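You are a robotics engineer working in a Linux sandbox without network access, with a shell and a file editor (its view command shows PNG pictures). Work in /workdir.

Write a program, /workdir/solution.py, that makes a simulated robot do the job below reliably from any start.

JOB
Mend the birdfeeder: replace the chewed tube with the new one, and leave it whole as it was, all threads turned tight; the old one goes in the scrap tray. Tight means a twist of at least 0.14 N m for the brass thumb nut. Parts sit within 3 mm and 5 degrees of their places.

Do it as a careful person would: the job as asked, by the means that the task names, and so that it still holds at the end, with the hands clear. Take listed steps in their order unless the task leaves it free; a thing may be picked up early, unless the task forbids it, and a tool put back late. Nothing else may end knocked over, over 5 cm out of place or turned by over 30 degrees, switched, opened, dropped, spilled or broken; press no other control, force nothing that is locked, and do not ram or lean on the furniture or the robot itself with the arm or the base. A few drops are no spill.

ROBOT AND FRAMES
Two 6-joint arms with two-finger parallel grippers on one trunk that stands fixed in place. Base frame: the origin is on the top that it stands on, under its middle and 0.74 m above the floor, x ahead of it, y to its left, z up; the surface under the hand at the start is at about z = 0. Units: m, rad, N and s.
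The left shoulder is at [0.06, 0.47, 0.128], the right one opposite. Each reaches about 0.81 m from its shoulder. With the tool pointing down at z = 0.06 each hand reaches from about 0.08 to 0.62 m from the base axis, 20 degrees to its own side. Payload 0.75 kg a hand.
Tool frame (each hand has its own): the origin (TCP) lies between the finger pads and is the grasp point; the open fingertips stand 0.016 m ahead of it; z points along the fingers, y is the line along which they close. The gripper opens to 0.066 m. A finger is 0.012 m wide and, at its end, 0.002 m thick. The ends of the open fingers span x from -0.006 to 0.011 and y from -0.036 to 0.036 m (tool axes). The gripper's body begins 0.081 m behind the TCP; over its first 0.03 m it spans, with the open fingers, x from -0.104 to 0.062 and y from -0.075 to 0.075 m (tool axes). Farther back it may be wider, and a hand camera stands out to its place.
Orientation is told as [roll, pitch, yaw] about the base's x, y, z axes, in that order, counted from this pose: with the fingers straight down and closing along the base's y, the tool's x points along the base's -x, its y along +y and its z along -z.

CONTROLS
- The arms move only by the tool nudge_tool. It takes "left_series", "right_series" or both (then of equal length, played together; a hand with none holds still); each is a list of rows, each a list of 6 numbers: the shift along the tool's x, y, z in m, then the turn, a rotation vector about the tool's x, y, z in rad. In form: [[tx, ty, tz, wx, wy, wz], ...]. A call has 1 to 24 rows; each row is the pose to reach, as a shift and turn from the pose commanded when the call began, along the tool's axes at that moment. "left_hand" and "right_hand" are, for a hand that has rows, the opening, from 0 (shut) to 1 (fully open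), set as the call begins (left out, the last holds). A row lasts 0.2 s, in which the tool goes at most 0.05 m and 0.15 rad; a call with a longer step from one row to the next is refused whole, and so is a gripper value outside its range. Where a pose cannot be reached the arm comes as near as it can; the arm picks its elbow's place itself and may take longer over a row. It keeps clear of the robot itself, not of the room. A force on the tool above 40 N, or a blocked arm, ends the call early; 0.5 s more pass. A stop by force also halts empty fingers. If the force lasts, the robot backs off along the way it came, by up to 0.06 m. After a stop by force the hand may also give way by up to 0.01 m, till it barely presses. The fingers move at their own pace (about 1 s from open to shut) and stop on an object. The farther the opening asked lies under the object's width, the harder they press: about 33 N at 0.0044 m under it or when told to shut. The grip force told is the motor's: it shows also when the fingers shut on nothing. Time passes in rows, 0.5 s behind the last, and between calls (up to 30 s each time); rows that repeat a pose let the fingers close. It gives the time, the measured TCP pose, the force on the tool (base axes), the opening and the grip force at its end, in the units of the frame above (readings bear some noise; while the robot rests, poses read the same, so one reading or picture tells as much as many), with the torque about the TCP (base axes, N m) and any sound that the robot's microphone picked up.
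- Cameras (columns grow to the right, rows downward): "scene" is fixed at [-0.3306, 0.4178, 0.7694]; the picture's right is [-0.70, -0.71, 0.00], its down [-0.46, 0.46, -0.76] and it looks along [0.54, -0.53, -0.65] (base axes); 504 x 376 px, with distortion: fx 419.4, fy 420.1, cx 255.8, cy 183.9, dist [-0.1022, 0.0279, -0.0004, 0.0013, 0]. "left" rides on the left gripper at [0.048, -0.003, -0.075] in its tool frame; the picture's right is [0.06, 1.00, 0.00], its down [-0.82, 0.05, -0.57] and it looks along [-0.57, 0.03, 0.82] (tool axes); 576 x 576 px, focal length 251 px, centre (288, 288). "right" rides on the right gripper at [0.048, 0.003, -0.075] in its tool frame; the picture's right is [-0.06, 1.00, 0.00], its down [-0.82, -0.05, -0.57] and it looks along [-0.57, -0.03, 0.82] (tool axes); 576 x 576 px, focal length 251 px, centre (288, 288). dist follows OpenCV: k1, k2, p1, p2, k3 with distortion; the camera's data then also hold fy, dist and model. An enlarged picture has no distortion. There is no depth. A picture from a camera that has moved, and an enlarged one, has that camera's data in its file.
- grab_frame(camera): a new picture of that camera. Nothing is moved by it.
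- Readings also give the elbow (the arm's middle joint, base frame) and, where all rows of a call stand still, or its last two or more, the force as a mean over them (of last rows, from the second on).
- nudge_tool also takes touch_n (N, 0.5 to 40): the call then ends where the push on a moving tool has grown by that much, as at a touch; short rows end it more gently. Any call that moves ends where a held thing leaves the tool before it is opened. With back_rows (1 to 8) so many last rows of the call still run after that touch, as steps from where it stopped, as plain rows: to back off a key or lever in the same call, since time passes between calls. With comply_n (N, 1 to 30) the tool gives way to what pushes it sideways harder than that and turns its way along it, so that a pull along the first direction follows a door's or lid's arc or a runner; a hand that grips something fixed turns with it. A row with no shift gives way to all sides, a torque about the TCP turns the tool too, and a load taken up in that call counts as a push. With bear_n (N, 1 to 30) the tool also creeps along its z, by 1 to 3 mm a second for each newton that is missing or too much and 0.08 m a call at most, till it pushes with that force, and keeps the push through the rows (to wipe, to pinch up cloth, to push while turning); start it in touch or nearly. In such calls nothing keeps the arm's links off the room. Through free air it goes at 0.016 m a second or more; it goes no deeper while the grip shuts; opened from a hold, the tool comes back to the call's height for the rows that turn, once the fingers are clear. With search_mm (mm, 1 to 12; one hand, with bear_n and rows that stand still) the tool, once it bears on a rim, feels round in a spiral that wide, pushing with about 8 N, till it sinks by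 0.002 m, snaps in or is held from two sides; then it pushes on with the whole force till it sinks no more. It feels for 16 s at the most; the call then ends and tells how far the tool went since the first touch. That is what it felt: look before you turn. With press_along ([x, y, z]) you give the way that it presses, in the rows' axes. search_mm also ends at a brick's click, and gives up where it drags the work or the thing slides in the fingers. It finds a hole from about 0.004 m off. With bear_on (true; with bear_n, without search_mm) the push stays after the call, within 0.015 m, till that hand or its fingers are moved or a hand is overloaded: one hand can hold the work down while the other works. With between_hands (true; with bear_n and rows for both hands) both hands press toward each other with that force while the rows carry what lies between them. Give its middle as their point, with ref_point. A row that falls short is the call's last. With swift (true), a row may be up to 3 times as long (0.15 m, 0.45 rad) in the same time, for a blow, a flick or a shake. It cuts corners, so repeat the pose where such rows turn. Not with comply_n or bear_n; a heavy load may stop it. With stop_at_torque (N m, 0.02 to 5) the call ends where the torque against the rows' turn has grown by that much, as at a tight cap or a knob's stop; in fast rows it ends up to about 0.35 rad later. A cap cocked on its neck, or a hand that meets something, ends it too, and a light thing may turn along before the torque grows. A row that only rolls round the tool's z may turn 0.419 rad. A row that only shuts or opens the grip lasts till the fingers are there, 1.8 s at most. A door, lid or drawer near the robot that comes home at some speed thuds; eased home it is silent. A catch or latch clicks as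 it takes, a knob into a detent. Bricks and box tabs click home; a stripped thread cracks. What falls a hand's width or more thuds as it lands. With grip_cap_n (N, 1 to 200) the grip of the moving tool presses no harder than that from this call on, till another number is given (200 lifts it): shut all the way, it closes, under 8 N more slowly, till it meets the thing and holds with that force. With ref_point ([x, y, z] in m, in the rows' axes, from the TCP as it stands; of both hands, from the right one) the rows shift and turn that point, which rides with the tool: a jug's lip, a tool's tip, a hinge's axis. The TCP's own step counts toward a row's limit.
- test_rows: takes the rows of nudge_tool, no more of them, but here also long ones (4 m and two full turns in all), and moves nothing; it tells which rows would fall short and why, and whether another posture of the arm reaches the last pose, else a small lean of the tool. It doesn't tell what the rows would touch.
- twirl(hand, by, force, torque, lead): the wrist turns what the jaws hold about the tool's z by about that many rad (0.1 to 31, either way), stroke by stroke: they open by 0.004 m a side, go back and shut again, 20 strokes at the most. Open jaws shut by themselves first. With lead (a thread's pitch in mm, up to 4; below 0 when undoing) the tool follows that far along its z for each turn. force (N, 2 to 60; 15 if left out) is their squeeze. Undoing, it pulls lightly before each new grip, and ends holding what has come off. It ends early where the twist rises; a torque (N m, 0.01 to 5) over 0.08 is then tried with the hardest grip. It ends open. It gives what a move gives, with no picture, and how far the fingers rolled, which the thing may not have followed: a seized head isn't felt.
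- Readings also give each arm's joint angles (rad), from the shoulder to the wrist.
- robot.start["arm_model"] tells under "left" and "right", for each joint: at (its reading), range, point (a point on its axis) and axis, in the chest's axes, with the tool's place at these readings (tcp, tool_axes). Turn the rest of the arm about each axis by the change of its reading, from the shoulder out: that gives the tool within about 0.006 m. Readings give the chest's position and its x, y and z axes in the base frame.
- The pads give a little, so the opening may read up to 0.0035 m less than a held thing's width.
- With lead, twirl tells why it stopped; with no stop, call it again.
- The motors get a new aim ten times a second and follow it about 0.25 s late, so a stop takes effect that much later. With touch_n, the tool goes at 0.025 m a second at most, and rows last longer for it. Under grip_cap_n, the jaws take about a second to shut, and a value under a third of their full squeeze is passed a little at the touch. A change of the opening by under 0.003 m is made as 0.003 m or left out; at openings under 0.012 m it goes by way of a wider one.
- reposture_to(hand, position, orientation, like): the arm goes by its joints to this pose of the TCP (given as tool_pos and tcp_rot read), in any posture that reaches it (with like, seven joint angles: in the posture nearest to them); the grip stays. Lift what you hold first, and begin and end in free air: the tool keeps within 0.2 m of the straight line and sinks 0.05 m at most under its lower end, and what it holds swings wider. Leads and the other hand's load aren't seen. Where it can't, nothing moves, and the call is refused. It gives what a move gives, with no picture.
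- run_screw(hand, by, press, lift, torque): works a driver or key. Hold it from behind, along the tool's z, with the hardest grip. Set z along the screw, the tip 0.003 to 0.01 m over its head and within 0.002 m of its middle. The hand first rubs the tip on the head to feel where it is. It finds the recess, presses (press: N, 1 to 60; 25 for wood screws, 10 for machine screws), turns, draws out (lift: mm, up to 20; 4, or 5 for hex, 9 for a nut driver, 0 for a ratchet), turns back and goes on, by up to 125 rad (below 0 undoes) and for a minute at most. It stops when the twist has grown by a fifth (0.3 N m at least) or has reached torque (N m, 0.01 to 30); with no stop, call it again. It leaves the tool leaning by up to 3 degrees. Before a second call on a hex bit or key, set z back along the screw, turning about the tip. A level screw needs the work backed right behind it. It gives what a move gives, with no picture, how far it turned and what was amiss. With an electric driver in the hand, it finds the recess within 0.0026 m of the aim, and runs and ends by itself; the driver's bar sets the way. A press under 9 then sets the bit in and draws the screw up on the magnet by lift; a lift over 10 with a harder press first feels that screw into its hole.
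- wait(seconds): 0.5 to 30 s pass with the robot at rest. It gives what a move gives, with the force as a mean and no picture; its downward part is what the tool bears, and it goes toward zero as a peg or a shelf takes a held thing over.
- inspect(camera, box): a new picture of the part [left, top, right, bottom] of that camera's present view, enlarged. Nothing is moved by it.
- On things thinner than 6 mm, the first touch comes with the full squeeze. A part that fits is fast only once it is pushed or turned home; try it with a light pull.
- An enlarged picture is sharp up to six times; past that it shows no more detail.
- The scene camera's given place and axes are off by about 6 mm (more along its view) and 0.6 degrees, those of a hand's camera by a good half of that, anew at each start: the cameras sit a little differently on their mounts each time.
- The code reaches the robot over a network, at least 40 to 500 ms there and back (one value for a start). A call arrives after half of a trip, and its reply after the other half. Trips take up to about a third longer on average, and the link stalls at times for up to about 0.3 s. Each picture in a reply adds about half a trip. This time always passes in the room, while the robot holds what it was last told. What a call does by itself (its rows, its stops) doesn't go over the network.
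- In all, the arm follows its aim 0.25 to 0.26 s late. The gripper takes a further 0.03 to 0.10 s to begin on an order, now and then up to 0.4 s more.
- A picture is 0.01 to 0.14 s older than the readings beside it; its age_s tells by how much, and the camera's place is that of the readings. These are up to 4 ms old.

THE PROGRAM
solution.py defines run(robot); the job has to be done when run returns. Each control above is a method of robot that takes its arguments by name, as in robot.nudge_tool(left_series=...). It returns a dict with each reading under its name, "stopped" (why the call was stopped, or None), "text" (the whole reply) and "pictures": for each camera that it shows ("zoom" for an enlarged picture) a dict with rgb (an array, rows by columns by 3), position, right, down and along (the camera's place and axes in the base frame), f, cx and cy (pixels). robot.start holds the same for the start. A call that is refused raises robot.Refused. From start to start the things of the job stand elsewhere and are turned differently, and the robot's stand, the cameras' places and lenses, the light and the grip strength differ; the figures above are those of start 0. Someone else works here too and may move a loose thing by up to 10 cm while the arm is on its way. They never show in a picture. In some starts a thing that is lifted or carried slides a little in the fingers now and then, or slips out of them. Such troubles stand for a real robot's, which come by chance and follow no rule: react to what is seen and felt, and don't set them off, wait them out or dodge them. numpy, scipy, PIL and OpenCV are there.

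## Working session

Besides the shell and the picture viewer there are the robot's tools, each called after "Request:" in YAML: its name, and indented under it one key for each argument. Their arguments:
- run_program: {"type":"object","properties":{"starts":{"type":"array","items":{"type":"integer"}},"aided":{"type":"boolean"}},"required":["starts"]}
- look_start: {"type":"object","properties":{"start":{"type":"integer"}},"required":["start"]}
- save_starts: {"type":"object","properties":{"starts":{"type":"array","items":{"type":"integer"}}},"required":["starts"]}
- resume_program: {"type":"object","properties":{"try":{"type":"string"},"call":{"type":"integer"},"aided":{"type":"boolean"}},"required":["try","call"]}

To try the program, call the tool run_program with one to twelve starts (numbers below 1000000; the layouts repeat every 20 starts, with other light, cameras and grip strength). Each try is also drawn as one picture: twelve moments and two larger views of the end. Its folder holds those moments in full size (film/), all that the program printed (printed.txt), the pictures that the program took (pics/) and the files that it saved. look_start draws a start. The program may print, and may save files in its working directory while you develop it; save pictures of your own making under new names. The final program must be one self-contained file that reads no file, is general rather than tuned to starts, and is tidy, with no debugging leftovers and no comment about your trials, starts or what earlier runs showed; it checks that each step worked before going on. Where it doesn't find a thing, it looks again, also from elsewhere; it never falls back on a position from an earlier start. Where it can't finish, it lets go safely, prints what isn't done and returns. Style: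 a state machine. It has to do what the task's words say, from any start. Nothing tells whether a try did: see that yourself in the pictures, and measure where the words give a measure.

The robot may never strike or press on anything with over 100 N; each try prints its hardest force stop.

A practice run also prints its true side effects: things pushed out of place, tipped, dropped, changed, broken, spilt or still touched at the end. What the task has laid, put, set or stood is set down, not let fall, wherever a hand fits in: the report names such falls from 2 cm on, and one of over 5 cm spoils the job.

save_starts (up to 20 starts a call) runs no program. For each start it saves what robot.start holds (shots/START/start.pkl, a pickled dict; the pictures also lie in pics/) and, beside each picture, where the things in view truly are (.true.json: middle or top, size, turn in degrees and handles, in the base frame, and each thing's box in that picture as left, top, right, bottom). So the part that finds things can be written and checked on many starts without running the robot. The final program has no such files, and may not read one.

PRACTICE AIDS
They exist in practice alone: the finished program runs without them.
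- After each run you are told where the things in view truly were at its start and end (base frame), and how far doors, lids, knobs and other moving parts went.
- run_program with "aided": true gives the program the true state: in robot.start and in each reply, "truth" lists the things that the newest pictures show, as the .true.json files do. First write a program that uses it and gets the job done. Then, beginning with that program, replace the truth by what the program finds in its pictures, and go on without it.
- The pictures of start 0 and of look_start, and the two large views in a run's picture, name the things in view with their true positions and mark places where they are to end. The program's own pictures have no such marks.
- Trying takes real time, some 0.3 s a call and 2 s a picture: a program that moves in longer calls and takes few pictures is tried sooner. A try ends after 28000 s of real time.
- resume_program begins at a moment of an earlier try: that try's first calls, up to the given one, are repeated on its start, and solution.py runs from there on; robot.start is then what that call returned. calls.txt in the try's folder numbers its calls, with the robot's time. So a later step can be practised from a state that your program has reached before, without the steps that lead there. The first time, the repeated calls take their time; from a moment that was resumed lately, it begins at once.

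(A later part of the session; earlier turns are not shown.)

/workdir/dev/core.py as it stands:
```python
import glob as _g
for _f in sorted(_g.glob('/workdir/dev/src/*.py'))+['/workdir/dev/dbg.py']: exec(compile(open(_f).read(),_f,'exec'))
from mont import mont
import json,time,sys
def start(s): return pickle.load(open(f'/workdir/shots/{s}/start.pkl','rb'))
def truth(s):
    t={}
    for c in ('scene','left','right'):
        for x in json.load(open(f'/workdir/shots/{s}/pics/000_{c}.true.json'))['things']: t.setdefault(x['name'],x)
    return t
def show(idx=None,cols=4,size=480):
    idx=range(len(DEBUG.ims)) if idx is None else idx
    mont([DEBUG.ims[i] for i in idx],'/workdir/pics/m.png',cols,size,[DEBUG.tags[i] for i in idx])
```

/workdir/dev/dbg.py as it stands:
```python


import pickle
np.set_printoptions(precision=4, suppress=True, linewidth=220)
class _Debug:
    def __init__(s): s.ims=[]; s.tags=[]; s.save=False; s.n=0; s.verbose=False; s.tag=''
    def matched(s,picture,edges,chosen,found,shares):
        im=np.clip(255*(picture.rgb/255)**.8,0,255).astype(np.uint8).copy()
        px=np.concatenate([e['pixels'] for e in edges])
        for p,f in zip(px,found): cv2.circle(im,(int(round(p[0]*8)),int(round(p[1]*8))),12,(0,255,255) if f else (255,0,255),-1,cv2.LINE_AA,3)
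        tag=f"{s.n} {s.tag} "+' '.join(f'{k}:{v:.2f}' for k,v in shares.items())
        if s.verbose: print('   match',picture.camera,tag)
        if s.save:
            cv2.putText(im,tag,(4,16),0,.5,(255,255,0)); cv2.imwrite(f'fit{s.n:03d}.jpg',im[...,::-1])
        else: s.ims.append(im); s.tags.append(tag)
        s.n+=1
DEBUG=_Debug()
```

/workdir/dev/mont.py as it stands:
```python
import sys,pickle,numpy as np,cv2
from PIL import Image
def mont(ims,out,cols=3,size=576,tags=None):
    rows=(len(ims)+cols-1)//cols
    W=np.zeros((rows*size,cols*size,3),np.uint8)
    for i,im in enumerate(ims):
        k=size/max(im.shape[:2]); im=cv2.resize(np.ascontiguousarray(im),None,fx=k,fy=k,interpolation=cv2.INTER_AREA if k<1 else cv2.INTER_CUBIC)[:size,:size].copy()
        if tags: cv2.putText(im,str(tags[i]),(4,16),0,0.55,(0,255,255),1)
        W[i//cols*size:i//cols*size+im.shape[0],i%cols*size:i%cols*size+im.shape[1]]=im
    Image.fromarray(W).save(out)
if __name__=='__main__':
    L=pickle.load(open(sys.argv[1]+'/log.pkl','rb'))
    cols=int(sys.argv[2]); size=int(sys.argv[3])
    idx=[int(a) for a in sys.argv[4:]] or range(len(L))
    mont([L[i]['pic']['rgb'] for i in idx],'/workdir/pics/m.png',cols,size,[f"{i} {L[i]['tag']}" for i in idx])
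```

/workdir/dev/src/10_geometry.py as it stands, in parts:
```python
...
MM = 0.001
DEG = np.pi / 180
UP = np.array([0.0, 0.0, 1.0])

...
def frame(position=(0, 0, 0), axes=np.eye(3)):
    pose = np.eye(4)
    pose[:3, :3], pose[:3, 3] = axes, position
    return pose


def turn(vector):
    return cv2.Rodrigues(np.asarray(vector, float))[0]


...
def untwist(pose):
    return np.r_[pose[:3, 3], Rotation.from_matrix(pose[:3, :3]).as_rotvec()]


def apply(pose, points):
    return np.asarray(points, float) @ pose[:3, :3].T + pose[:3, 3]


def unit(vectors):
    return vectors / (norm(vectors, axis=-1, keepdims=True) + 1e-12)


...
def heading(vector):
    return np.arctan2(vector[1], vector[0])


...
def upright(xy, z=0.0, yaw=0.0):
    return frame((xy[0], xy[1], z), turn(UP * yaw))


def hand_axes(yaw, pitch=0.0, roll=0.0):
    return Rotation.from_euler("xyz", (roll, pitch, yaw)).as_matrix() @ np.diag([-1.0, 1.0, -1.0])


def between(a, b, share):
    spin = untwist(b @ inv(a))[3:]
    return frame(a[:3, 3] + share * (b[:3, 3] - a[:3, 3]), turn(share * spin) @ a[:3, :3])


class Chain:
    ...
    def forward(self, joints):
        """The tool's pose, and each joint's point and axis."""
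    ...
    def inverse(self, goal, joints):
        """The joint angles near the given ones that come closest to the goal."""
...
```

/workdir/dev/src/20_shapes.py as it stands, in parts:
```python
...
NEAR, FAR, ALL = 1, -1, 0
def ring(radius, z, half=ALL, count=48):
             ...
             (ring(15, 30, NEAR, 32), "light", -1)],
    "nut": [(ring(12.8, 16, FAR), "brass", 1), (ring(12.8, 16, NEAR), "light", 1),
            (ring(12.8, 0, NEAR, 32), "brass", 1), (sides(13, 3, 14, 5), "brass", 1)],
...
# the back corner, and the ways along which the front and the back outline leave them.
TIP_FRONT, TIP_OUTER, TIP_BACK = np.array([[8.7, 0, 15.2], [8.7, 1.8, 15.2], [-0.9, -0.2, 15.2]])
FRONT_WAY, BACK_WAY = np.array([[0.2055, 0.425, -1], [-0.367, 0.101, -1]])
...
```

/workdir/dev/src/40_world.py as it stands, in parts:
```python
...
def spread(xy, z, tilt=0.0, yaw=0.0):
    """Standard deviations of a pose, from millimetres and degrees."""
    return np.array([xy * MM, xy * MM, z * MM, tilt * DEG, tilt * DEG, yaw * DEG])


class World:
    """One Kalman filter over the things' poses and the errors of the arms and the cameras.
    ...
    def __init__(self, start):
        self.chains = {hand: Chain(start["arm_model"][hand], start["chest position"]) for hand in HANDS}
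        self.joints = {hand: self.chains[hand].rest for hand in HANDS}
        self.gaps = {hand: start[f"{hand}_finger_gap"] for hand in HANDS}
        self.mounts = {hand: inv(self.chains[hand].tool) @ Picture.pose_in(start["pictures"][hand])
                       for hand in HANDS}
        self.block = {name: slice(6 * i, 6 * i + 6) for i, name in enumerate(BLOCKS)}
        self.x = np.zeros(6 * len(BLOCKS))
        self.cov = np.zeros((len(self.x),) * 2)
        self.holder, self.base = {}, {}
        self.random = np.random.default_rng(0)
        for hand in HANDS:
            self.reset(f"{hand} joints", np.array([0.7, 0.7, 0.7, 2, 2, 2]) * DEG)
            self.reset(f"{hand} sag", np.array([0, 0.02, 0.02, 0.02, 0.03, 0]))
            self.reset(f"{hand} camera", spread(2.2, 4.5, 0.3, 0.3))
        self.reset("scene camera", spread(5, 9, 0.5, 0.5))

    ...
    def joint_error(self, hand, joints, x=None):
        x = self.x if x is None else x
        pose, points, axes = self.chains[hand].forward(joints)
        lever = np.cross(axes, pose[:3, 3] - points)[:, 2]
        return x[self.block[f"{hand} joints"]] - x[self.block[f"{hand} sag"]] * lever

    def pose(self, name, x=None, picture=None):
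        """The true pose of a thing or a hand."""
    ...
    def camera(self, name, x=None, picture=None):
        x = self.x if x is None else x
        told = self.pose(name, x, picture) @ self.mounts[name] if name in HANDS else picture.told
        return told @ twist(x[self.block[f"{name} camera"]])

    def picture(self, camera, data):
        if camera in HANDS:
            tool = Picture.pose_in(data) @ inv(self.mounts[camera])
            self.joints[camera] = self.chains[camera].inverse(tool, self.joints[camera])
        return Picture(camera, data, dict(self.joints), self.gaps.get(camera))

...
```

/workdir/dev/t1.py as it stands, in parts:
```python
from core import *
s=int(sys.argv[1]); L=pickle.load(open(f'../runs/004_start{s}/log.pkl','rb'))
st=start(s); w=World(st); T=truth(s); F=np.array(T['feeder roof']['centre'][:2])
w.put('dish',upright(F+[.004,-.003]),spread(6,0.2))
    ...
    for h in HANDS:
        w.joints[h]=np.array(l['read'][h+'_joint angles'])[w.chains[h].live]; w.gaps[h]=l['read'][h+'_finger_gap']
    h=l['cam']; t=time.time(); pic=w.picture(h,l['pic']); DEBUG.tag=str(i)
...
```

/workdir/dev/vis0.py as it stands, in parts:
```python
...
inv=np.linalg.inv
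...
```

View /workdir/pics/m.png

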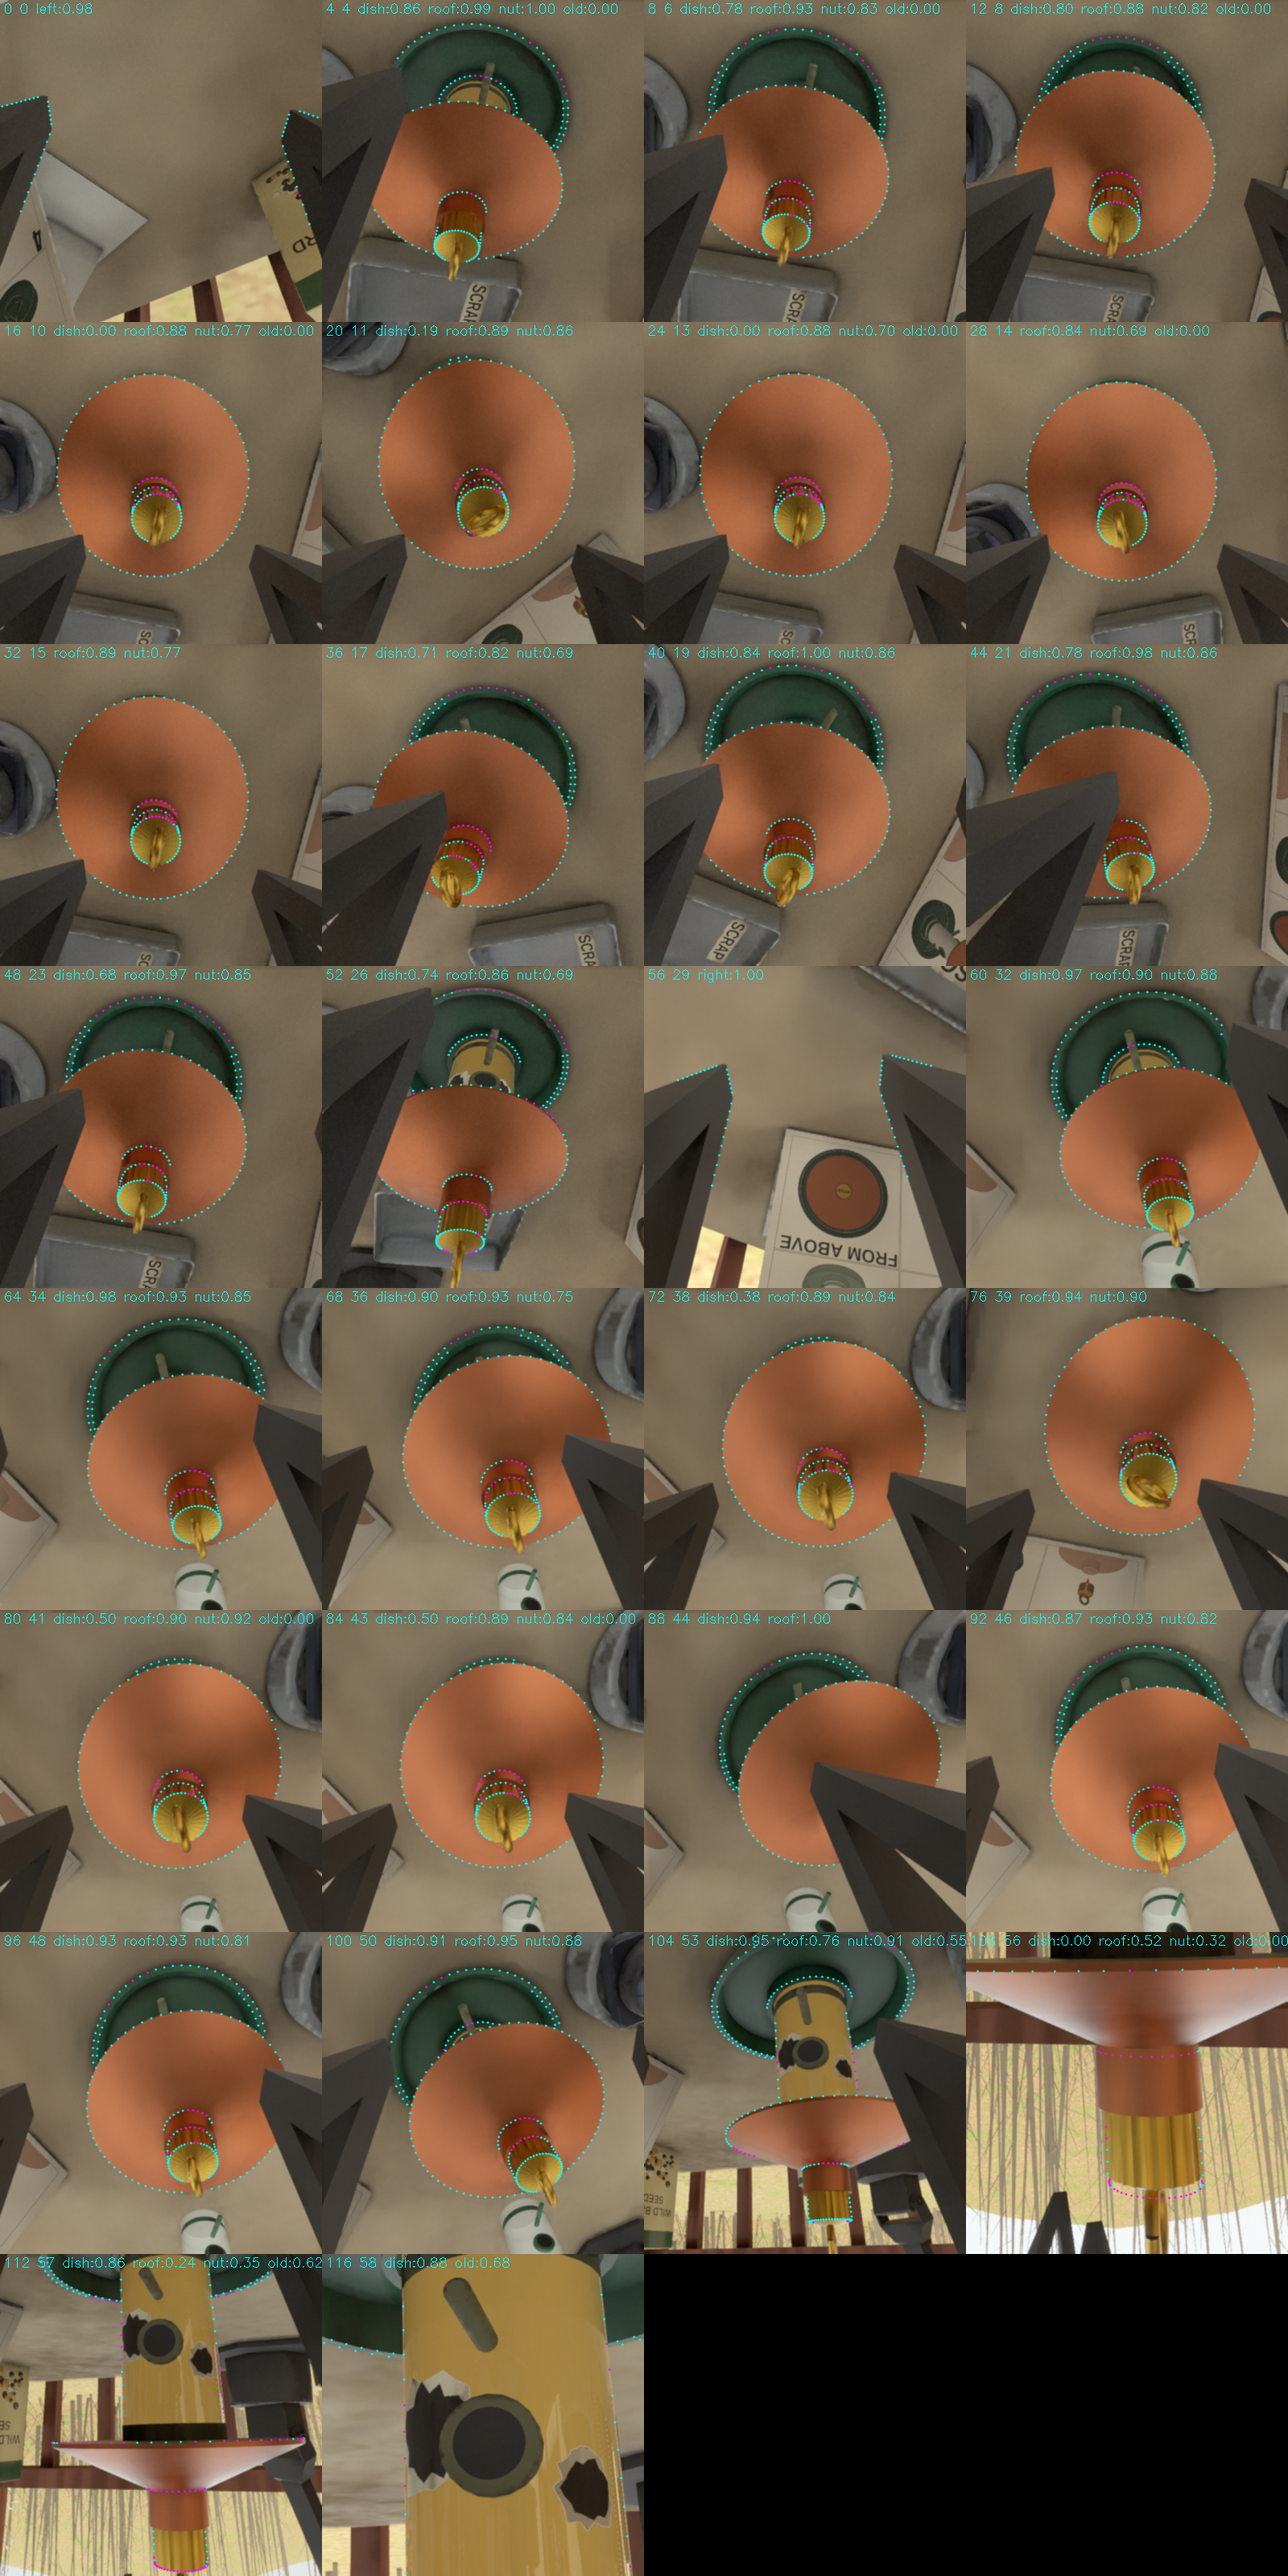

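```bash
cd /workdir/dev; cat > t2.py <<'E'
from core import *
for s in (0,1):
  L=pickle.load(open(f'../runs/004_start{s}/log.pkl','rb'))[:38 if s else 56]
  for h in HANDS:
    for mode in ('fing','cal','caltrue','both'):
        st=start(s); w=World(st); T=truth(s); F=np.array(T['feeder roof']['centre'][:2])
        w.put('dish',upright(F),spread(.3 if mode=='caltrue' else 8,0.2))
        w.put('old',upright(F,.006),spread(1,.2),'dish')
        w.put('roof',upright(F,.119),spread(.3,.5,.1),'dish')
        w.put('nut',upright(F,.165),spread(.3,.5,.1),'dish')
        for i,l in enumerate(L):
            if l['cam']!=h: continue
            w.joints[h]=np.array(l['read'][h+'_joint angles'])[w.chains[h].live]; w.gaps[h]=l['read'][h+'_finger_gap']
            if mode!='both' and l['tag']!=mode[:len(l['tag'])]: continue
            pic=w.picture(h,l['pic'])
            got=w.see(pic,h) if l['tag']=='fing' else w.see(pic,'dish','roof','nut')
        b=w.block[h+' camera']
        print(s,h[0],mode.ljust(8),'cam',(w.x[b]*1e3).round(1),'sd',(np.sqrt(np.diag(w.cov)[b])*1e3).round(1)[:3],'dish',((w.pose('dish')[:2,3]-F)*1e3).round(1),'dz',(w.x[w.block['roof']][2]*1e3).round(1),(w.x[w.block['nut']][2]*1e3).round(1),'q',(w.x[w.block[h+' joints']]/DEG).round(1),'sag',w.x[w.block[h+' sag']].round(3)[1:5])
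c=w.chains['left']; print(apply(inv(c.tool),c.points), c.axes@c.tool[:3,:3]); print(w.mounts['left'])
E
python3 t2.py
```

```text
0 l fing     cam [-2.9 -0.2 -3.4 -0.1  2.8  0.2] sd [0.3 0.4 0.1] dish [0. 0.] dz 0.0 0.0 q [0. 0. 0. 0. 0. 0.] sag [0. 0. 0. 0.]
0 l cal      cam [-2.9 -0.5 -1.9  1.7  0.8  0.8] sd [0.3 0.3 0.3] dish [0.5 1.6] dz 0.2 0.8 q [ 0.2  0.2 -0.5 -2.   1.   0.9] sag [0.001 0.005 0.003 0.005]
0 l caltrue  cam [-2.9 -0.4 -1.9  2.1  0.7  0.9] sd [0.3 0.3 0.3] dish [-0.1  0.4] dz 0.3 0.8 q [ 0.3  0.5 -0.8 -2.   1.   0.9] sag [-0.006  0.012 -0.003 -0.   ]
0 l both     cam [-2.8 -0.2 -3.2  0.7  1.5 -0.1] sd [0.1 0.1 0.1] dish [1.1 2.4] dz 0.2 0.7 q [ 0.1  0.3 -0.2 -2.   0.9  0.8] sag [ 0.    -0.003 -0.01  -0.005]
0 r fing     cam [-0.6 -0.7  2.2 -0.6 -1.7  0.6] sd [0.3 0.3 0.1] dish [0. 0.] dz 0.0 0.0 q [ 0. -0.  0. -0. -0.  0.] sag [0. 0. 0. 0.]
0 r cal      cam [-0.7  0.7  3.5  0.5 -0.4  1.1] sd [0.3 0.3 0.3] dish [ 0.5 -1.2] dz 0.2 0.8 q [-0.1 -0.1 -0.3 -1.5  1.7  2.1] sag [ 0.007  0.002 -0.003  0.013]
0 r caltrue  cam [-0.6  0.8  3.5  1.  -0.4  1. ] sd [0.3 0.3 0.3] dish [-0.1 -0.4] dz 0.3 0.8 q [ 0.   0.  -0.5 -1.5  1.6  2. ] sag [ 0.003  0.008 -0.007  0.009]
0 r both     cam [-0.7 -1.   2.5 -4.3 -0.2  1.1] sd [0.1 0.1 0.1] dish [ 1.  -3.1] dz 0.2 0.6 q [-0.2  0.1 -0.  -1.5  1.9  2. ] sag [-0.    -0.018 -0.002  0.025]
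1 l fing     cam [ 3.7  2.4  4.3 -2.2  1.2 -2.8] sd [0.3 0.3 0.1] dish [0. 0.] dz 0.0 0.0 q [-0. -0. -0. -0. -0. -0.] sag [-0. -0. -0. -0.]
1 l cal      cam [ 3.2  2.5  5.4 -2.   0.8 -2.1] sd [0.3 0.3 0.4] dish [ 5.6 -3.3] dz 0.2 0.7 q [ 0.6  0.2 -0.   0.1 -2.5  1.3] sag [ 0.004 -0.005 -0.011  0.001]
1 l caltrue  cam [ 3.3  2.7  4.5 -2.6  0.6 -1.5] sd [0.3 0.3 0.3] dish [ 0.3 -1. ] dz 0.0 0.5 q [ 1.2 -0.6  1.1  0.1 -2.5  1.4] sag [ 0.025 -0.032  0.     0.014]
1 l both     cam [ 3.7  2.3  4.5 -3.4  1.5 -3.8] sd [0.1 0.1 0.1] dish [ 7.5 -1.8] dz 0.2 0.7 q [ 0.3  0.2  0.3  0.  -2.5  1.1] sag [ 0.004 -0.016 -0.016  0.001]
1 r fing     cam [-0.7 -0.4 -4.9 -0.9 -5.1  9.2] sd [0.3 0.4 0.1] dish [0. 0.] dz 0.0 0.0 q [0. 0. 0. 0. 0. 0.] sag [0. 0. 0. 0.]
1 r cal      cam [ 0.1 -0.1 -4.1 -0.6  2.9  1.4] sd [2.1 1.9 2.2] dish [-0.2  2.3] dz 0.2 0.9 q [-0.  -0.5  0.1  0.2 -0.4 -1.1] sag [ 0.01  -0.     0.    -0.006]
1 r caltrue  cam [-0.2 -1.7 -5.3 -1.4  2.8  1.4] sd [2.1 0.7 1.8] dish [0. 0.] dz 0.2 0.9 q [-0.1 -0.5  0.1  0.2 -0.3 -1.1] sag [ 0.01  -0.     0.    -0.006]
1 r both     cam [-0.8 -0.5 -4.9 -1.2 -3.8  9.3] sd [0.3 0.4 0.1] dish [0.3 1.5] dz 0.2 1.0 q [ 0.  -0.4  0.1  0.3 -0.4 -1.7] sag [ 0.009 -0.     0.    -0.005]
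[[ 0.2529  0.1919  0.2354]
 [ 0.2532  0.1922  0.1874]
 [ 0.2295  0.1745 -0.117 ]
 [ 0.0765  0.0581 -0.1722]
 [-0.0001  0.     -0.1997]
 [-0.      0.     -0.095 ]] [[-0.0073 -0.0066  1.    ]
 [-0.6053  0.796   0.0008]
 [-0.6053  0.796   0.0008]
 [ 0.7653  0.5817  0.2757]
 [-0.6052  0.7961  0.0005]
 [-0.0008  0.     -1.    ]]
[[ 0.0589 -0.8177 -0.5726  0.0477]
 [ 0.9983  0.0475  0.0348 -0.0034]
 [-0.0012 -0.5736  0.8191 -0.0745]
 [ 0.      0.      0.      1.    ]]
```

```bash
cd /workdir/dev; python3 - <<'E'
s=open('src/20_shapes.py').read()
s=s.replace("np.array([[8.7, 0, 15.2], [8.7, 1.8, 15.2], [-0.9, -0.2, 15.2]])","np.array([[8.1, 0, 16], [8.1, 1.8, 16], [-1.5, -0.2, 16]])")
s=s.replace("(ring(12.8, 16, FAR), \"brass\", 1), (ring(12.8, 16, NEAR), \"light\", 1)","(ring(12.8, 16.5, FAR), \"brass\", 1), (ring(12.8, 16.5, NEAR), \"light\", 1)")
open('src/20_shapes.py','w').write(s)
E
cat > src/50_robot.py <<'E'


# ---------------------------------------------------------------- the robot

class Trouble(Exception):
    """A step did not work. The message tells what is wrong."""


class Rig:
    """The robot's calls, with the readings and the pictures fed to the world."""

    def __init__(self, robot):
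        self.robot, self.readings = robot, dict(robot.start)
        self.world = World(robot.start)
        self.whole = {camera: self.world.picture(camera, data) for camera, data in robot.start["pictures"].items()}
        self.arms = {hand: Arm(self, hand) for hand in HANDS}

    def call(self, control, **arguments):
        reply = getattr(self.robot, control)(**arguments)
        self.readings.update(reply)
        for hand in HANDS:
            if f"{hand}_tool_pos" in reply:
                chain = self.world.chains[hand]
                tool = frame(reply[f"{hand}_tool_pos"], hand_axes(*reply[f"{hand}_tcp_rot"][::-1]))
                self.world.joints[hand] = chain.inverse(tool, np.array(reply[f"{hand}_joint angles"])[chain.live])
                self.world.gaps[hand] = reply[f"{hand}_finger_gap"]
        DEBUG.called(self, control, arguments, reply)
        return reply

    def picture(self, camera, centre=None, radius=0.0):
        """A new picture: the whole view, or the part that shows the given ball."""
        if centre is None:
            return self.world.picture(camera, self.call("grab_frame", camera=camera)["pictures"][camera])
        whole = self.whole[camera]
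        eye = self.world.camera(camera, picture=None if camera in HANDS else whole)
        ball = centre + radius * unit(np.mgrid[-1:2, -1:2, -1:2].reshape(3, -1).T)
        pixels = np.clip(whole.pixels(apply(inv(eye), ball)), 0, whole.size)
        half = np.minimum(max(np.ptp(pixels, axis=0).max(), whole.size.max() / 5), whole.size) / 2
        middle = np.clip((pixels.min(0) + pixels.max(0)) / 2, half, whole.size - half)
        box = [int(round(value)) for value in (*(middle - half), *(middle + half))]
        return self.world.picture(camera, self.call("inspect", camera=camera, box=box)["pictures"]["zoom"])


class Arm:
    """Moves one hand to true poses, through the arm's errors and the play that friction gives it."""

    def __init__(self, rig, hand):
        self.rig, self.world, self.hand = rig, rig.world, hand
        self.chain = self.world.chains[hand]
        self.play = np.mean(self.play_limits(self.joints), axis=0)

    @property
    def joints(self):
        return self.world.joints[self.hand]

    @property
    def pose(self):
        return self.world.pose(self.hand)

    @property
    def gap(self):
        return self.world.gaps[self.hand]

    def facing(self, position):
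        """The hand's yaw at that place with the wrist unturned."""
        return heading(position[:2] - self.chain.shoulder[:2])

    def over(self, position, roll=0.0, tilt=0.0):
        """The pose at that place with the fingers tilted away from the shoulder and the wrist rolled."""
        return frame(position, hand_axes(self.facing(position), -tilt) @ turn(UP * roll))

    def wrist(self, pose):
        return apply(pose, (0, 0, -0.2)) - self.chain.shoulder

    def play_limits(self, joints):
        """Where each joint rests, from its aim, after it has turned up and after it has turned down."""
        stretch = norm(self.wrist(self.chain.forward(joints)[0])[:2]) - 0.35
        return (1e-3 * np.array([-2.6, -0.7 + 25 * stretch, 0.2, -1.6, -3, -2.6]),
                1e-3 * np.array([1.5, 33.3 + 103 * stretch, 15, 2.3, 4.1, 3.5]))

    def joints_for(self, pose, near=None):
        """The readings at which the hand truly has this pose, or None if it is out of reach."""
        joints = self.chain.inverse(pose, self.joints if near is None else near)
        if norm(self.wrist(pose)) > 0.585 or norm(untwist(inv(pose) @ self.chain.forward(joints)[0])) > 1e-3:
            return None
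        return joints - self.world.joint_error(self.hand, joints)

    def move(self, *goals, step=0.03, gap=None, **options):
        """Go through the goals in straight lines. Gives the reason if the move was stopped."""
        path, pose = [self.joints], self.pose
        for goal in goals:
            way = untwist(inv(pose) @ goal)
            count = int(max(norm(way[:3]) / step, norm(way[3:]) / 0.11)) + 1
            for i in range(count):
                path.append(self.joints_for(between(pose, goal, (i + 1) / count), path[-1]))
                if path[-1] is None:
                    raise Trouble(f"the {self.hand} hand cannot reach its goal")
            pose = goal
        return self.follow(path[1:], gap, **options)

    def follow(self, path, gap=None, **options):
        """Pass through these joint readings, taking up the play wherever a joint turns round."""
        start = reached = self.joints
        play, moved = self.play, np.zeros(6, bool)
        aims = [self.chain.forward(start - play)[0]]
        for joints in path:
            going = abs(joints - reached) > 5e-4
            play = np.where(going, np.where(joints > reached, *self.play_limits(joints)), play)
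            reached = np.where(going, joints, reached)
            moved |= abs(reached - start) > 0.01
            last, aim = aims[-1], self.chain.forward(reached - play)[0]
            way = untwist(inv(last) @ aim)
            count = int(max(norm(way[:3]) / 0.048, norm(way[3:]) / 0.14)) + 1
            aims += [between(last, aim, (i + 1) / count) for i in range(count)]
        aims.append(aims[-1])
        if gap is not None:
            options[f"{self.hand}_hand"] = min(gap / WIDE_OPEN, 1.0)
        stopped = None
        while len(aims) > 1 and not stopped:
            rows = [untwist(inv(aims[0]) @ aim) for aim in aims[1:21]]
            options[f"{self.hand}_series"] = np.round(rows, 6).tolist()
            stopped = self.rig.call("nudge_tool", **options)["stopped"]
            aims = aims[len(rows):]
        moved |= abs(self.joints - start) > 2e-3
        self.play = np.clip(np.where(moved, play, play + self.joints - reached), *self.play_limits(self.joints))
        if stopped:
            self.forget_play()
        return stopped

    def forget_play(self):
        self.play = np.mean(self.play_limits(self.joints), axis=0)

    def settle(self, goal, tolerance=0.5 * MM, tries=5):
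        """Move to the goal and correct until the hand rests on it."""
        for _ in range(tries):
            miss = untwist(inv(self.pose) @ goal)
            DEBUG.note("   miss", miss * 1e3)
            if norm(miss[:3]) < tolerance and norm(miss[3:]) < 12 * tolerance:
                break
            self.move(goal)

    def grip(self, gap, force=200):
        """Set the fingers, wait for them and give the opening they came to."""
        self.rig.call("nudge_tool", grip_cap_n=force, **{
            f"{self.hand}_series": [[0.0] * 6] * 4, f"{self.hand}_hand": min(gap / WIDE_OPEN, 1.0)})
        return self.gap
E
sed -i 's/^UP = np.array(\[0.0, 0.0, 1.0\])/UP = np.array([0.0, 0.0, 1.0])\nWIDE_OPEN = 0.066/' src/10_geometry.py
cat > dbg.py <<'E'


import pickle
np.set_printoptions(precision=4, suppress=True, linewidth=220)
_NAMES={'new':'new tube','old':'chewed tube','roof':'feeder roof','nut':'brass thumb nut','dish':'feeder dish','tray':'scrap tray'}
class _Debug:
    def __init__(s): s.ims=[]; s.tags=[]; s.save=False; s.n=0; s.verbose=False; s.tag=''; s.truth={}; s.calls=0; s.lines=[]; s.log=[]; s.t=0
    def note(s,*a):
        s.lines.append(' '.join(str(np.round(x,1)) if isinstance(x,np.ndarray) else f'{x:.3f}' if isinstance(x,float) else str(x) for x in a))
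        if s.save: open('notes.txt','a').write(s.lines[-1]+'\n')
        elif s.verbose: print(s.lines[-1])
    def say(s,*a):
        s.note(*a)
        if not s.verbose: print(s.lines[-1])
    def true(s,n):
        t=s.truth.get(_NAMES[n])
        return f"{n}:{[round(v*1e3) for v in t['centre']]} y{t.get('yaw')} t{t.get('tilt')}" if t else n+':?'
    def called(s,rig,control,arguments,reply):
        s.calls+=1; s.t=reply.get('time_s',s.t)
        for t in reply.get('truth') or []: s.truth[t['name']]=t
        if 'camera' in arguments:
            pic=dict(list(reply['pictures'].values())[0]); pic['jpg']=cv2.imencode('.jpg',pic.pop('rgb'),[1,97,cv2.IMWRITE_JPEG_SAMPLING_FACTOR,cv2.IMWRITE_JPEG_SAMPLING_FACTOR_444])[1]
            w=rig.world
            if s.save: pickle.dump(dict(call=s.calls,tag=s.tag,cam=arguments['camera'],pic=pic,truth=reply.get('truth'),world={k:v for k,v in vars(w).items() if k!='chains'}),open('log.pkl','ab'))
            s.note(f'#{s.calls}',control,arguments)
            return
        for h in HANDS:
            if arguments.get('hand')==h or h+'_series' in arguments:
                s.note(f'#{s.calls} t{s.t}',control,h,{k:(len(v) if 'series' in k else round(v,3) if isinstance(v,float) else v) for k,v in arguments.items()},'p',rig.world.pose(h)[:3,3]*1e3,'roll',float(rig.world.joints[h][5]),'F',reply[h+'_force'],'T',reply[h+'_ft_torque'],'gap',f"{reply[h+'_finger_gap']*1e3:.1f}",reply[h+'_gripper_force'],'STOP '+str(reply['stopped']) if reply['stopped'] else '')
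        extra=[l for l in reply['text'].split('\n') if not l.startswith(('left_','right_','time_s','chest'))]
        if extra: s.note('      text:',' | '.join(extra)[:600])
    def matched(s,picture,edges,chosen,found,shares):
        im=np.clip(255*(picture.rgb/255)**.8,0,255).astype(np.uint8).copy()
        px=np.concatenate([e['pixels'] for e in edges])
        for p,f in zip(px,found): cv2.circle(im,(int(round(p[0]*8)),int(round(p[1]*8))),12,(0,255,255) if f else (255,0,255),-1,cv2.LINE_AA,3)
        tag=f"{s.n} #{s.calls} {s.tag} "+' '.join(f'{k}:{v:.2f}' for k,v in shares.items())
        s.note('   match',picture.camera,tag)
        if s.save:
            cv2.putText(im,tag,(4,16),0,.6,(255,255,0)); cv2.imwrite(f'fit{s.n:03d}.jpg',im[...,::-1])
        else: s.ims.append(im); s.tags.append(tag)
        s.n+=1
DEBUG=_Debug()
E
cat > e4.py <<'E'


def run(robot):
    DEBUG.save=True
    rig=Rig(robot); w=rig.world
    for t in robot.start['truth']: DEBUG.truth[t['name']]=t
    F=np.array(DEBUG.truth['feeder roof']['centre'])*[1,1,0]
    w.put('dish',upright(F),spread(5,0.2))
    w.put('old',upright(F,.006),spread(1,.2),'dish')
    w.put('roof',upright(F,.119),spread(.5,.3,.1),'dish')
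    w.put('nut',upright(F,.165),spread(.3,.3,.1),'dish')
    N,T=rig.arms['left'],rig.arms['right']
    T.move(T.over(np.array([.2,-.25,.25])))
    def tr(tag): DEBUG.say(tag,'#',DEBUG.calls,DEBUG.true('nut'),DEBUG.true('dish'),DEBUG.true('old'),'z',N.pose[:3,3]*1e3,'roll',float(N.joints[5]),'F',rig.readings['left_force'],'Tz',rig.readings['left_ft_torque'][2],'gap',N.gap*1e3)
    def look(a,r=.115,z=.1): return w.see(rig.picture(a.hand,w.pose('dish')[:3,3]+UP*z,r),'dish','roof','nut')
    N.move(N.over(F+[0,.14,.28]))
    N.grip(.04); w.see(rig.picture('left',N.pose[:3,3],.04),'left')
    look(N)
    N.move(N.over(F+[0,.04,.25])); look(N)
    N.settle(N.over(w.pose('nut')[:3,3]+UP*.065)); look(N,.08,.14)
    N.settle(N.over(w.pose('nut')[:3,3]+UP*.04)); look(N,.08,.14)
    N.settle(N.over(w.pose('nut')[:3,3]+UP*.019)); look(N,.08,.14)
    rig.picture('scene',F+UP*.15,.15); tr('open')
    N.grip(0); tr('shut'); look(N,.08,.14);rig.picture('scene',F+UP*.15,.15)
    for i in range(3):
        rig.call('nudge_tool',left_series=[[0,0,0,0,0,-.02]]*3); tr('turn')
    rig.picture('scene',F+UP*.15,.15); tr('pic')
    for i in range(4):
        rig.call('nudge_tool',left_series=[[0,0,.003,0,0,0]]*3); tr('press')
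    for i in range(10):
        rig.call('nudge_tool',left_series=[[0,0,0,0,0,-.02 if i<6 else -.1]]*3); tr('turn')
    rig.picture('scene',F+UP*.15,.15); tr('pic')
    rig.call('nudge_tool',left_series=[[0,0,-.014,0,0,0]]*3); tr('ease')
    for i in range(6):
        o=rig.call('twirl',hand='left',by=-6.28,lead=-1.0); rig.picture('scene',F+UP*.15,.15); tr('twirl'); print(o['stopped'],DEBUG.lines[-3])
        if N.gap<.029: break
    rig.picture('left',N.pose[:3,3],.05)
E
cat > mk.sh <<'E'
#!/bin/bash
cat /workdir/dev/src/[1-5]*.py /workdir/dev/dbg.py /workdir/dev/$1 > /workdir/solution.py; python3 -m py_compile /workdir/solution.py && rm -rf /workdir/__pycache__
E
chmod +x mk.sh; ./mk.sh e4.py
```

```text
(no output)
```

Request:
run_program:
  starts: [0,2]
  aided: true

```text
start 0: the program ran to its end; ended at 91 s after 52 calls; force stops 0; side effects: bf roof is still touched; bf nut is still touched; picture: runs/006_start0/film.png
truly, at the start (base frame, m): new tube middle [0.173, 0.26, 0.06], turned -116.0 degrees; feeder roof middle [0.15, 0.03, 0.142], turned -90.0 degrees; brass thumb nut middle [0.15, 0.03, 0.184], turned -90.0 degrees; chewed tube middle [0.15, 0.03, 0.066], turned -90.0 degrees; scrap top [0.15, -0.24, 0.004], turned -90.0 degrees; bird seed carton middle [0.53, 0.4, 0.095], turned -78.0 degrees; feeder dish middle [0.15, 0.03, 0.086], turned -90.0 degrees; feeder leaflet middle [0.462, -0.042, 0.133], turned -73.0 degrees; scrap tray middle [0.15, -0.24, 0.02], turned -90.0 degrees
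truly, at the end (base frame, m): new tube middle [0.173, 0.26, 0.06], turned -116.0 degrees; feeder roof middle [0.15, 0.032, 0.142], turned 51.0 degrees; brass thumb nut middle [0.15, 0.031, 0.184], turned -90.0 degrees; chewed tube middle [0.15, 0.031, 0.066], turned -84.0 degrees; scrap top [0.15, -0.24, 0.004], turned -90.0 degrees; feeder dish middle [0.15, 0.032, 0.086], turned -90.0 degrees; scrap tray middle [0.15, -0.24, 0.02], turned -90.0 degrees; feeder leaflet middle [0.462, -0.042, 0.133], turned -73.0 degrees
ap 27.000
press # 37 nut:[150, 30, 184] y-90.0 t0 dish:[150, 30, 86] y-90.0 t0 old:[150, 29, 66] y-92.0 t0 z [151.2  32.  179. ] roll 0.033 F [1.6, -3.7, 19.1] Tz -0.040 gap 27.000
turn # 38 nut:[150, 30, 184] y-90.0 t0 dish:[150, 30, 86] y-90.0 t0 old:[150, 29, 66] y-91.0 t0 z [151.2  31.8 178.9] roll 0.052 F [0.2, -0.8, 19.6] Tz -0.080 gap 27.000
turn # 39 nut:[150, 30, 184] y-90.0 t0 dish:[150, 30, 86] y-90.0 t0 old:[150, 28, 66] y-90.0 t0 z [151.3  31.7 178.9] roll 0.070 F [1.2, -1.9, 19.2] Tz -0.140 gap 27.000
turn # 40 nut:[150, 30, 184] y-90.0 t0 dish:[150, 30, 86] y-90.0 t0 old:[150, 28, 66] y-89.0 t0 z [151.4  31.7 178.8] roll 0.084 F [0.9, -1.6, 19.5] Tz -0.210 gap 27.000
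turn # 41 nut:[150, 30, 184] y-90.0 t0 dish:[150, 30, 86] y-90.0 t0 old:[150, 28, 66] y-89.0 t0 z [151.4  31.7 178.8] roll 0.110 F [-1.1, 5.1, 10.0] Tz -0.130 gap 27.000
turn # 42 nut:[150, 30, 184] y-90.0 t0 dish:[150, 30, 86] y-90.0 t0 old:[150, 28, 66] y-89.0 t0 z [151.4  31.7 178.8] roll 0.124 F [-1.4, 3.2, 12.8] Tz -0.160 gap 27.000
turn # 43 nut:[150, 30, 184] y-90.0 t0 dish:[150, 30, 86] y-90.0 t0 old:[150, 28, 66] y-89.0 t0 z [151.4  31.6 178.8] roll 0.144 F [-1.0, 3.1, 13.2] Tz -0.190 gap 27.000
turn # 44 nut:[150, 30, 184] y-90.0 t0 dish:[150, 30, 86] y-90.0 t0 old:[150, 28, 66] y-89.0 t0 z [151.5  31.6 178.6] roll 0.243 F [-0.5, -0.3, 16.1] Tz -0.160 gap 27.000
turn # 45 nut:[150, 30, 184] y-90.0 t0 dish:[150, 30, 86] y-90.0 t0 old:[150, 28, 66] y-89.0 t0 z [151.6  31.7 178.3] roll 0.351 F [-1.2, 3.4, 12.2] Tz -0.130 gap 27.000
turn # 46 nut:[150, 30, 184] y-90.0 t0 dish:[150, 30, 86] y-90.0 t0 old:[150, 28, 66] y-88.0 t0 z [151.5  31.6 178.1] roll 0.448 F [-1.0, 2.9, 12.0] Tz -0.120 gap 27.000
turn # 47 nut:[150, 30, 184] y-90.0 t0 dish:[150, 30, 86] y-90.0 t0 old:[150, 28, 66] y-87.0 t0 z [151.6  31.6 178. ] roll 0.542 F [-0.8, 2.0, 12.4] Tz -0.140 gap 27.000
pic # 48 nut:[150, 30, 184] y-90.0 t0 dish:[150, 30, 86] y-90.0 t0 old:[150, 28, 66] y-87.0 t0 z [151.6  31.6 178. ] roll 0.542 F [-0.8, 2.0, 12.4] Tz -0.140 gap 27.000
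ease # 49 nut:[150, 30, 184] y-90.0 t0 dish:[150, 30, 86] y-90.0 t0 old:[150, 29, 66] y-87.0 t0 z [151.6  31.8 178.2] roll 0.554 F [-0.9, 7.8, -4.4] Tz -0.020 gap 27.000
twirl # 51 nut:[150, 31, 184] y-90.0 t0 dish:[150, 32, 86] y-90.0 t0 old:[150, 32, 66] y-85.0 t0 z [150.7  32.2 180.8] roll 1.405 F [-1.2, 3.3, -2.5] Tz 0.010 gap 26.600
the grip shut on nothing       text: fingers rolled: -2.094 | strokes: 2 | stopped: the grip shut on nothing

start 2: the program ran to its end; ended at 106 s after 52 calls; force stops 0; side effects: bf nut is still touched; picture: runs/006_start2/film.png
truly, at the start (base frame, m): new tube middle [0.132, 0.183, 0.06], turned -172.0 degrees; feeder roof middle [0.15, 0.03, 0.142], turned -90.0 degrees; brass thumb nut middle [0.15, 0.03, 0.184], turned -90.0 degrees; chewed tube middle [0.15, 0.03, 0.066], turned -90.0 degrees; scrap top [0.15, -0.24, 0.004], turned -90.0 degrees; feeder leaflet middle [0.469, 0.068, 0.133], turned -81.0 degrees; feeder dish middle [0.15, 0.03, 0.086], turned -90.0 degrees; scrap tray middle [0.15, -0.24, 0.02], turned -90.0 degrees; bird seed carton middle [0.53, 0.4, 0.095], turned -78.0 degrees
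truly, at the end (base frame, m): new tube middle [0.132, 0.183, 0.06], turned -172.0 degrees; feeder roof middle [0.148, 0.023, 0.142], turned -84.0 degrees; brass thumb nut middle [0.148, 0.023, 0.185], turned 156.0 degrees; chewed tube middle [0.148, 0.023, 0.066], turned -84.0 degrees; scrap top [0.15, -0.24, 0.004], turned -90.0 degrees; feeder dish middle [0.148, 0.023, 0.086], turned -84.0 degrees; scrap tray middle [0.15, -0.24, 0.02], turned -90.0 degrees; feeder leaflet middle [0.469, 0.068, 0.133], turned -81.0 degrees
# 37 nut:[151, 29, 184] y-91.0 t0 dish:[151, 29, 86] y-91.0 t0 old:[151, 29, 66] y-91.0 t0 z [150.3  23.7 182.7] roll 0.042 F [1.1, -3.1, 19.9] Tz 0.160 gap 24.000
turn # 38 nut:[151, 29, 184] y-91.0 t0 dish:[151, 29, 86] y-91.0 t0 old:[151, 29, 66] y-91.0 t0 z [150.4  23.6 182.6] roll 0.050 F [0.6, -0.4, 16.8] Tz 0.070 gap 24.000
turn # 39 nut:[151, 29, 184] y-91.0 t0 dish:[151, 29, 86] y-91.0 t0 old:[151, 29, 66] y-91.0 t0 z [150.5  23.6 182.5] roll 0.077 F [-1.8, 5.8, 10.1] Tz 0.070 gap 23.800
turn # 40 nut:[151, 29, 184] y-91.0 t0 dish:[151, 29, 86] y-91.0 t0 old:[151, 29, 66] y-91.0 t0 z [150.6  23.5 182.3] roll 0.102 F [-0.5, 0.1, 14.3] Tz 0.100 gap 23.500
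turn # 41 nut:[151, 29, 184] y-91.0 t0 dish:[151, 29, 86] y-91.0 t0 old:[151, 29, 66] y-91.0 t0 z [150.7  23.5 182.3] roll 0.106 F [0.5, -0.6, 17.7] Tz -0.010 gap 23.500
turn # 42 nut:[151, 29, 184] y-90.0 t0 dish:[151, 29, 86] y-91.0 t0 old:[151, 29, 66] y-91.0 t0 z [150.7  23.4 182.3] roll 0.119 F [0.6, -0.9, 16.4] Tz -0.130 gap 23.500
turn # 43 nut:[151, 29, 184] y-90.0 t0 dish:[151, 29, 86] y-91.0 t0 old:[151, 29, 66] y-91.0 t0 z [150.8  23.4 182.2] roll 0.137 F [-0.5, 6.7, 8.2] Tz -0.300 gap 23.500
turn # 44 nut:[151, 29, 184] y-85.0 t0 dish:[151, 29, 86] y-90.0 t0 old:[151, 29, 66] y-90.0 t0 z [151.2  23.5 182.2] roll 0.228 F [0.1, -1.2, 16.6] Tz -0.300 gap 23.500
turn # 45 nut:[151, 29, 184] y-80.0 t0 dish:[151, 29, 86] y-90.0 t0 old:[151, 29, 66] y-90.0 t0 z [151.7  23.3 182.2] roll 0.332 F [-0.5, 3.3, 13.1] Tz -0.270 gap 23.500
turn # 46 nut:[151, 28, 184] y-74.0 t0 dish:[151, 28, 86] y-90.0 t0 old:[151, 28, 66] y-90.0 t0 z [151.9  23.4 182.2] roll 0.439 F [0.8, 0.1, 16.2] Tz -0.150 gap 23.500
turn # 47 nut:[151, 28, 184] y-68.0 t0 dish:[150, 28, 86] y-90.0 t0 old:[150, 28, 66] y-90.0 t0 z [152.1  23.5 182.2] roll 0.542 F [0.6, -0.6, 15.2] Tz -0.120 gap 23.500
pic # 48 nut:[151, 28, 184] y-68.0 t0 dish:[150, 28, 86] y-90.0 t0 old:[150, 28, 66] y-90.0 t0 z [152.1  23.5 182.2] roll 0.542 F [0.6, -0.6, 15.2] Tz -0.120 gap 23.500
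ease # 49 nut:[150, 30, 184] y-67.0 t0 dish:[150, 30, 86] y-90.0 t0 old:[150, 30, 66] y-90.0 t0 z [151.1  25.2 182.1] roll 0.549 F [-1.1, 11.7, -7.3] Tz 0.010 gap 23.500
twirl # 51 nut:[148, 23, 185] y156.0 t0 dish:[148, 23, 86] y-84.0 t0 old:[148, 23, 66] y-84.0 t0 z [148.1  22.8 190.8] roll 2.569 F [1.3, -0.3, -0.9] Tz -0.020 gap 25.100
the arm has no room for the strokes       text: fingers rolled: -3.368 | strokes: 6 | stopped: the arm has no room for the strokes
```

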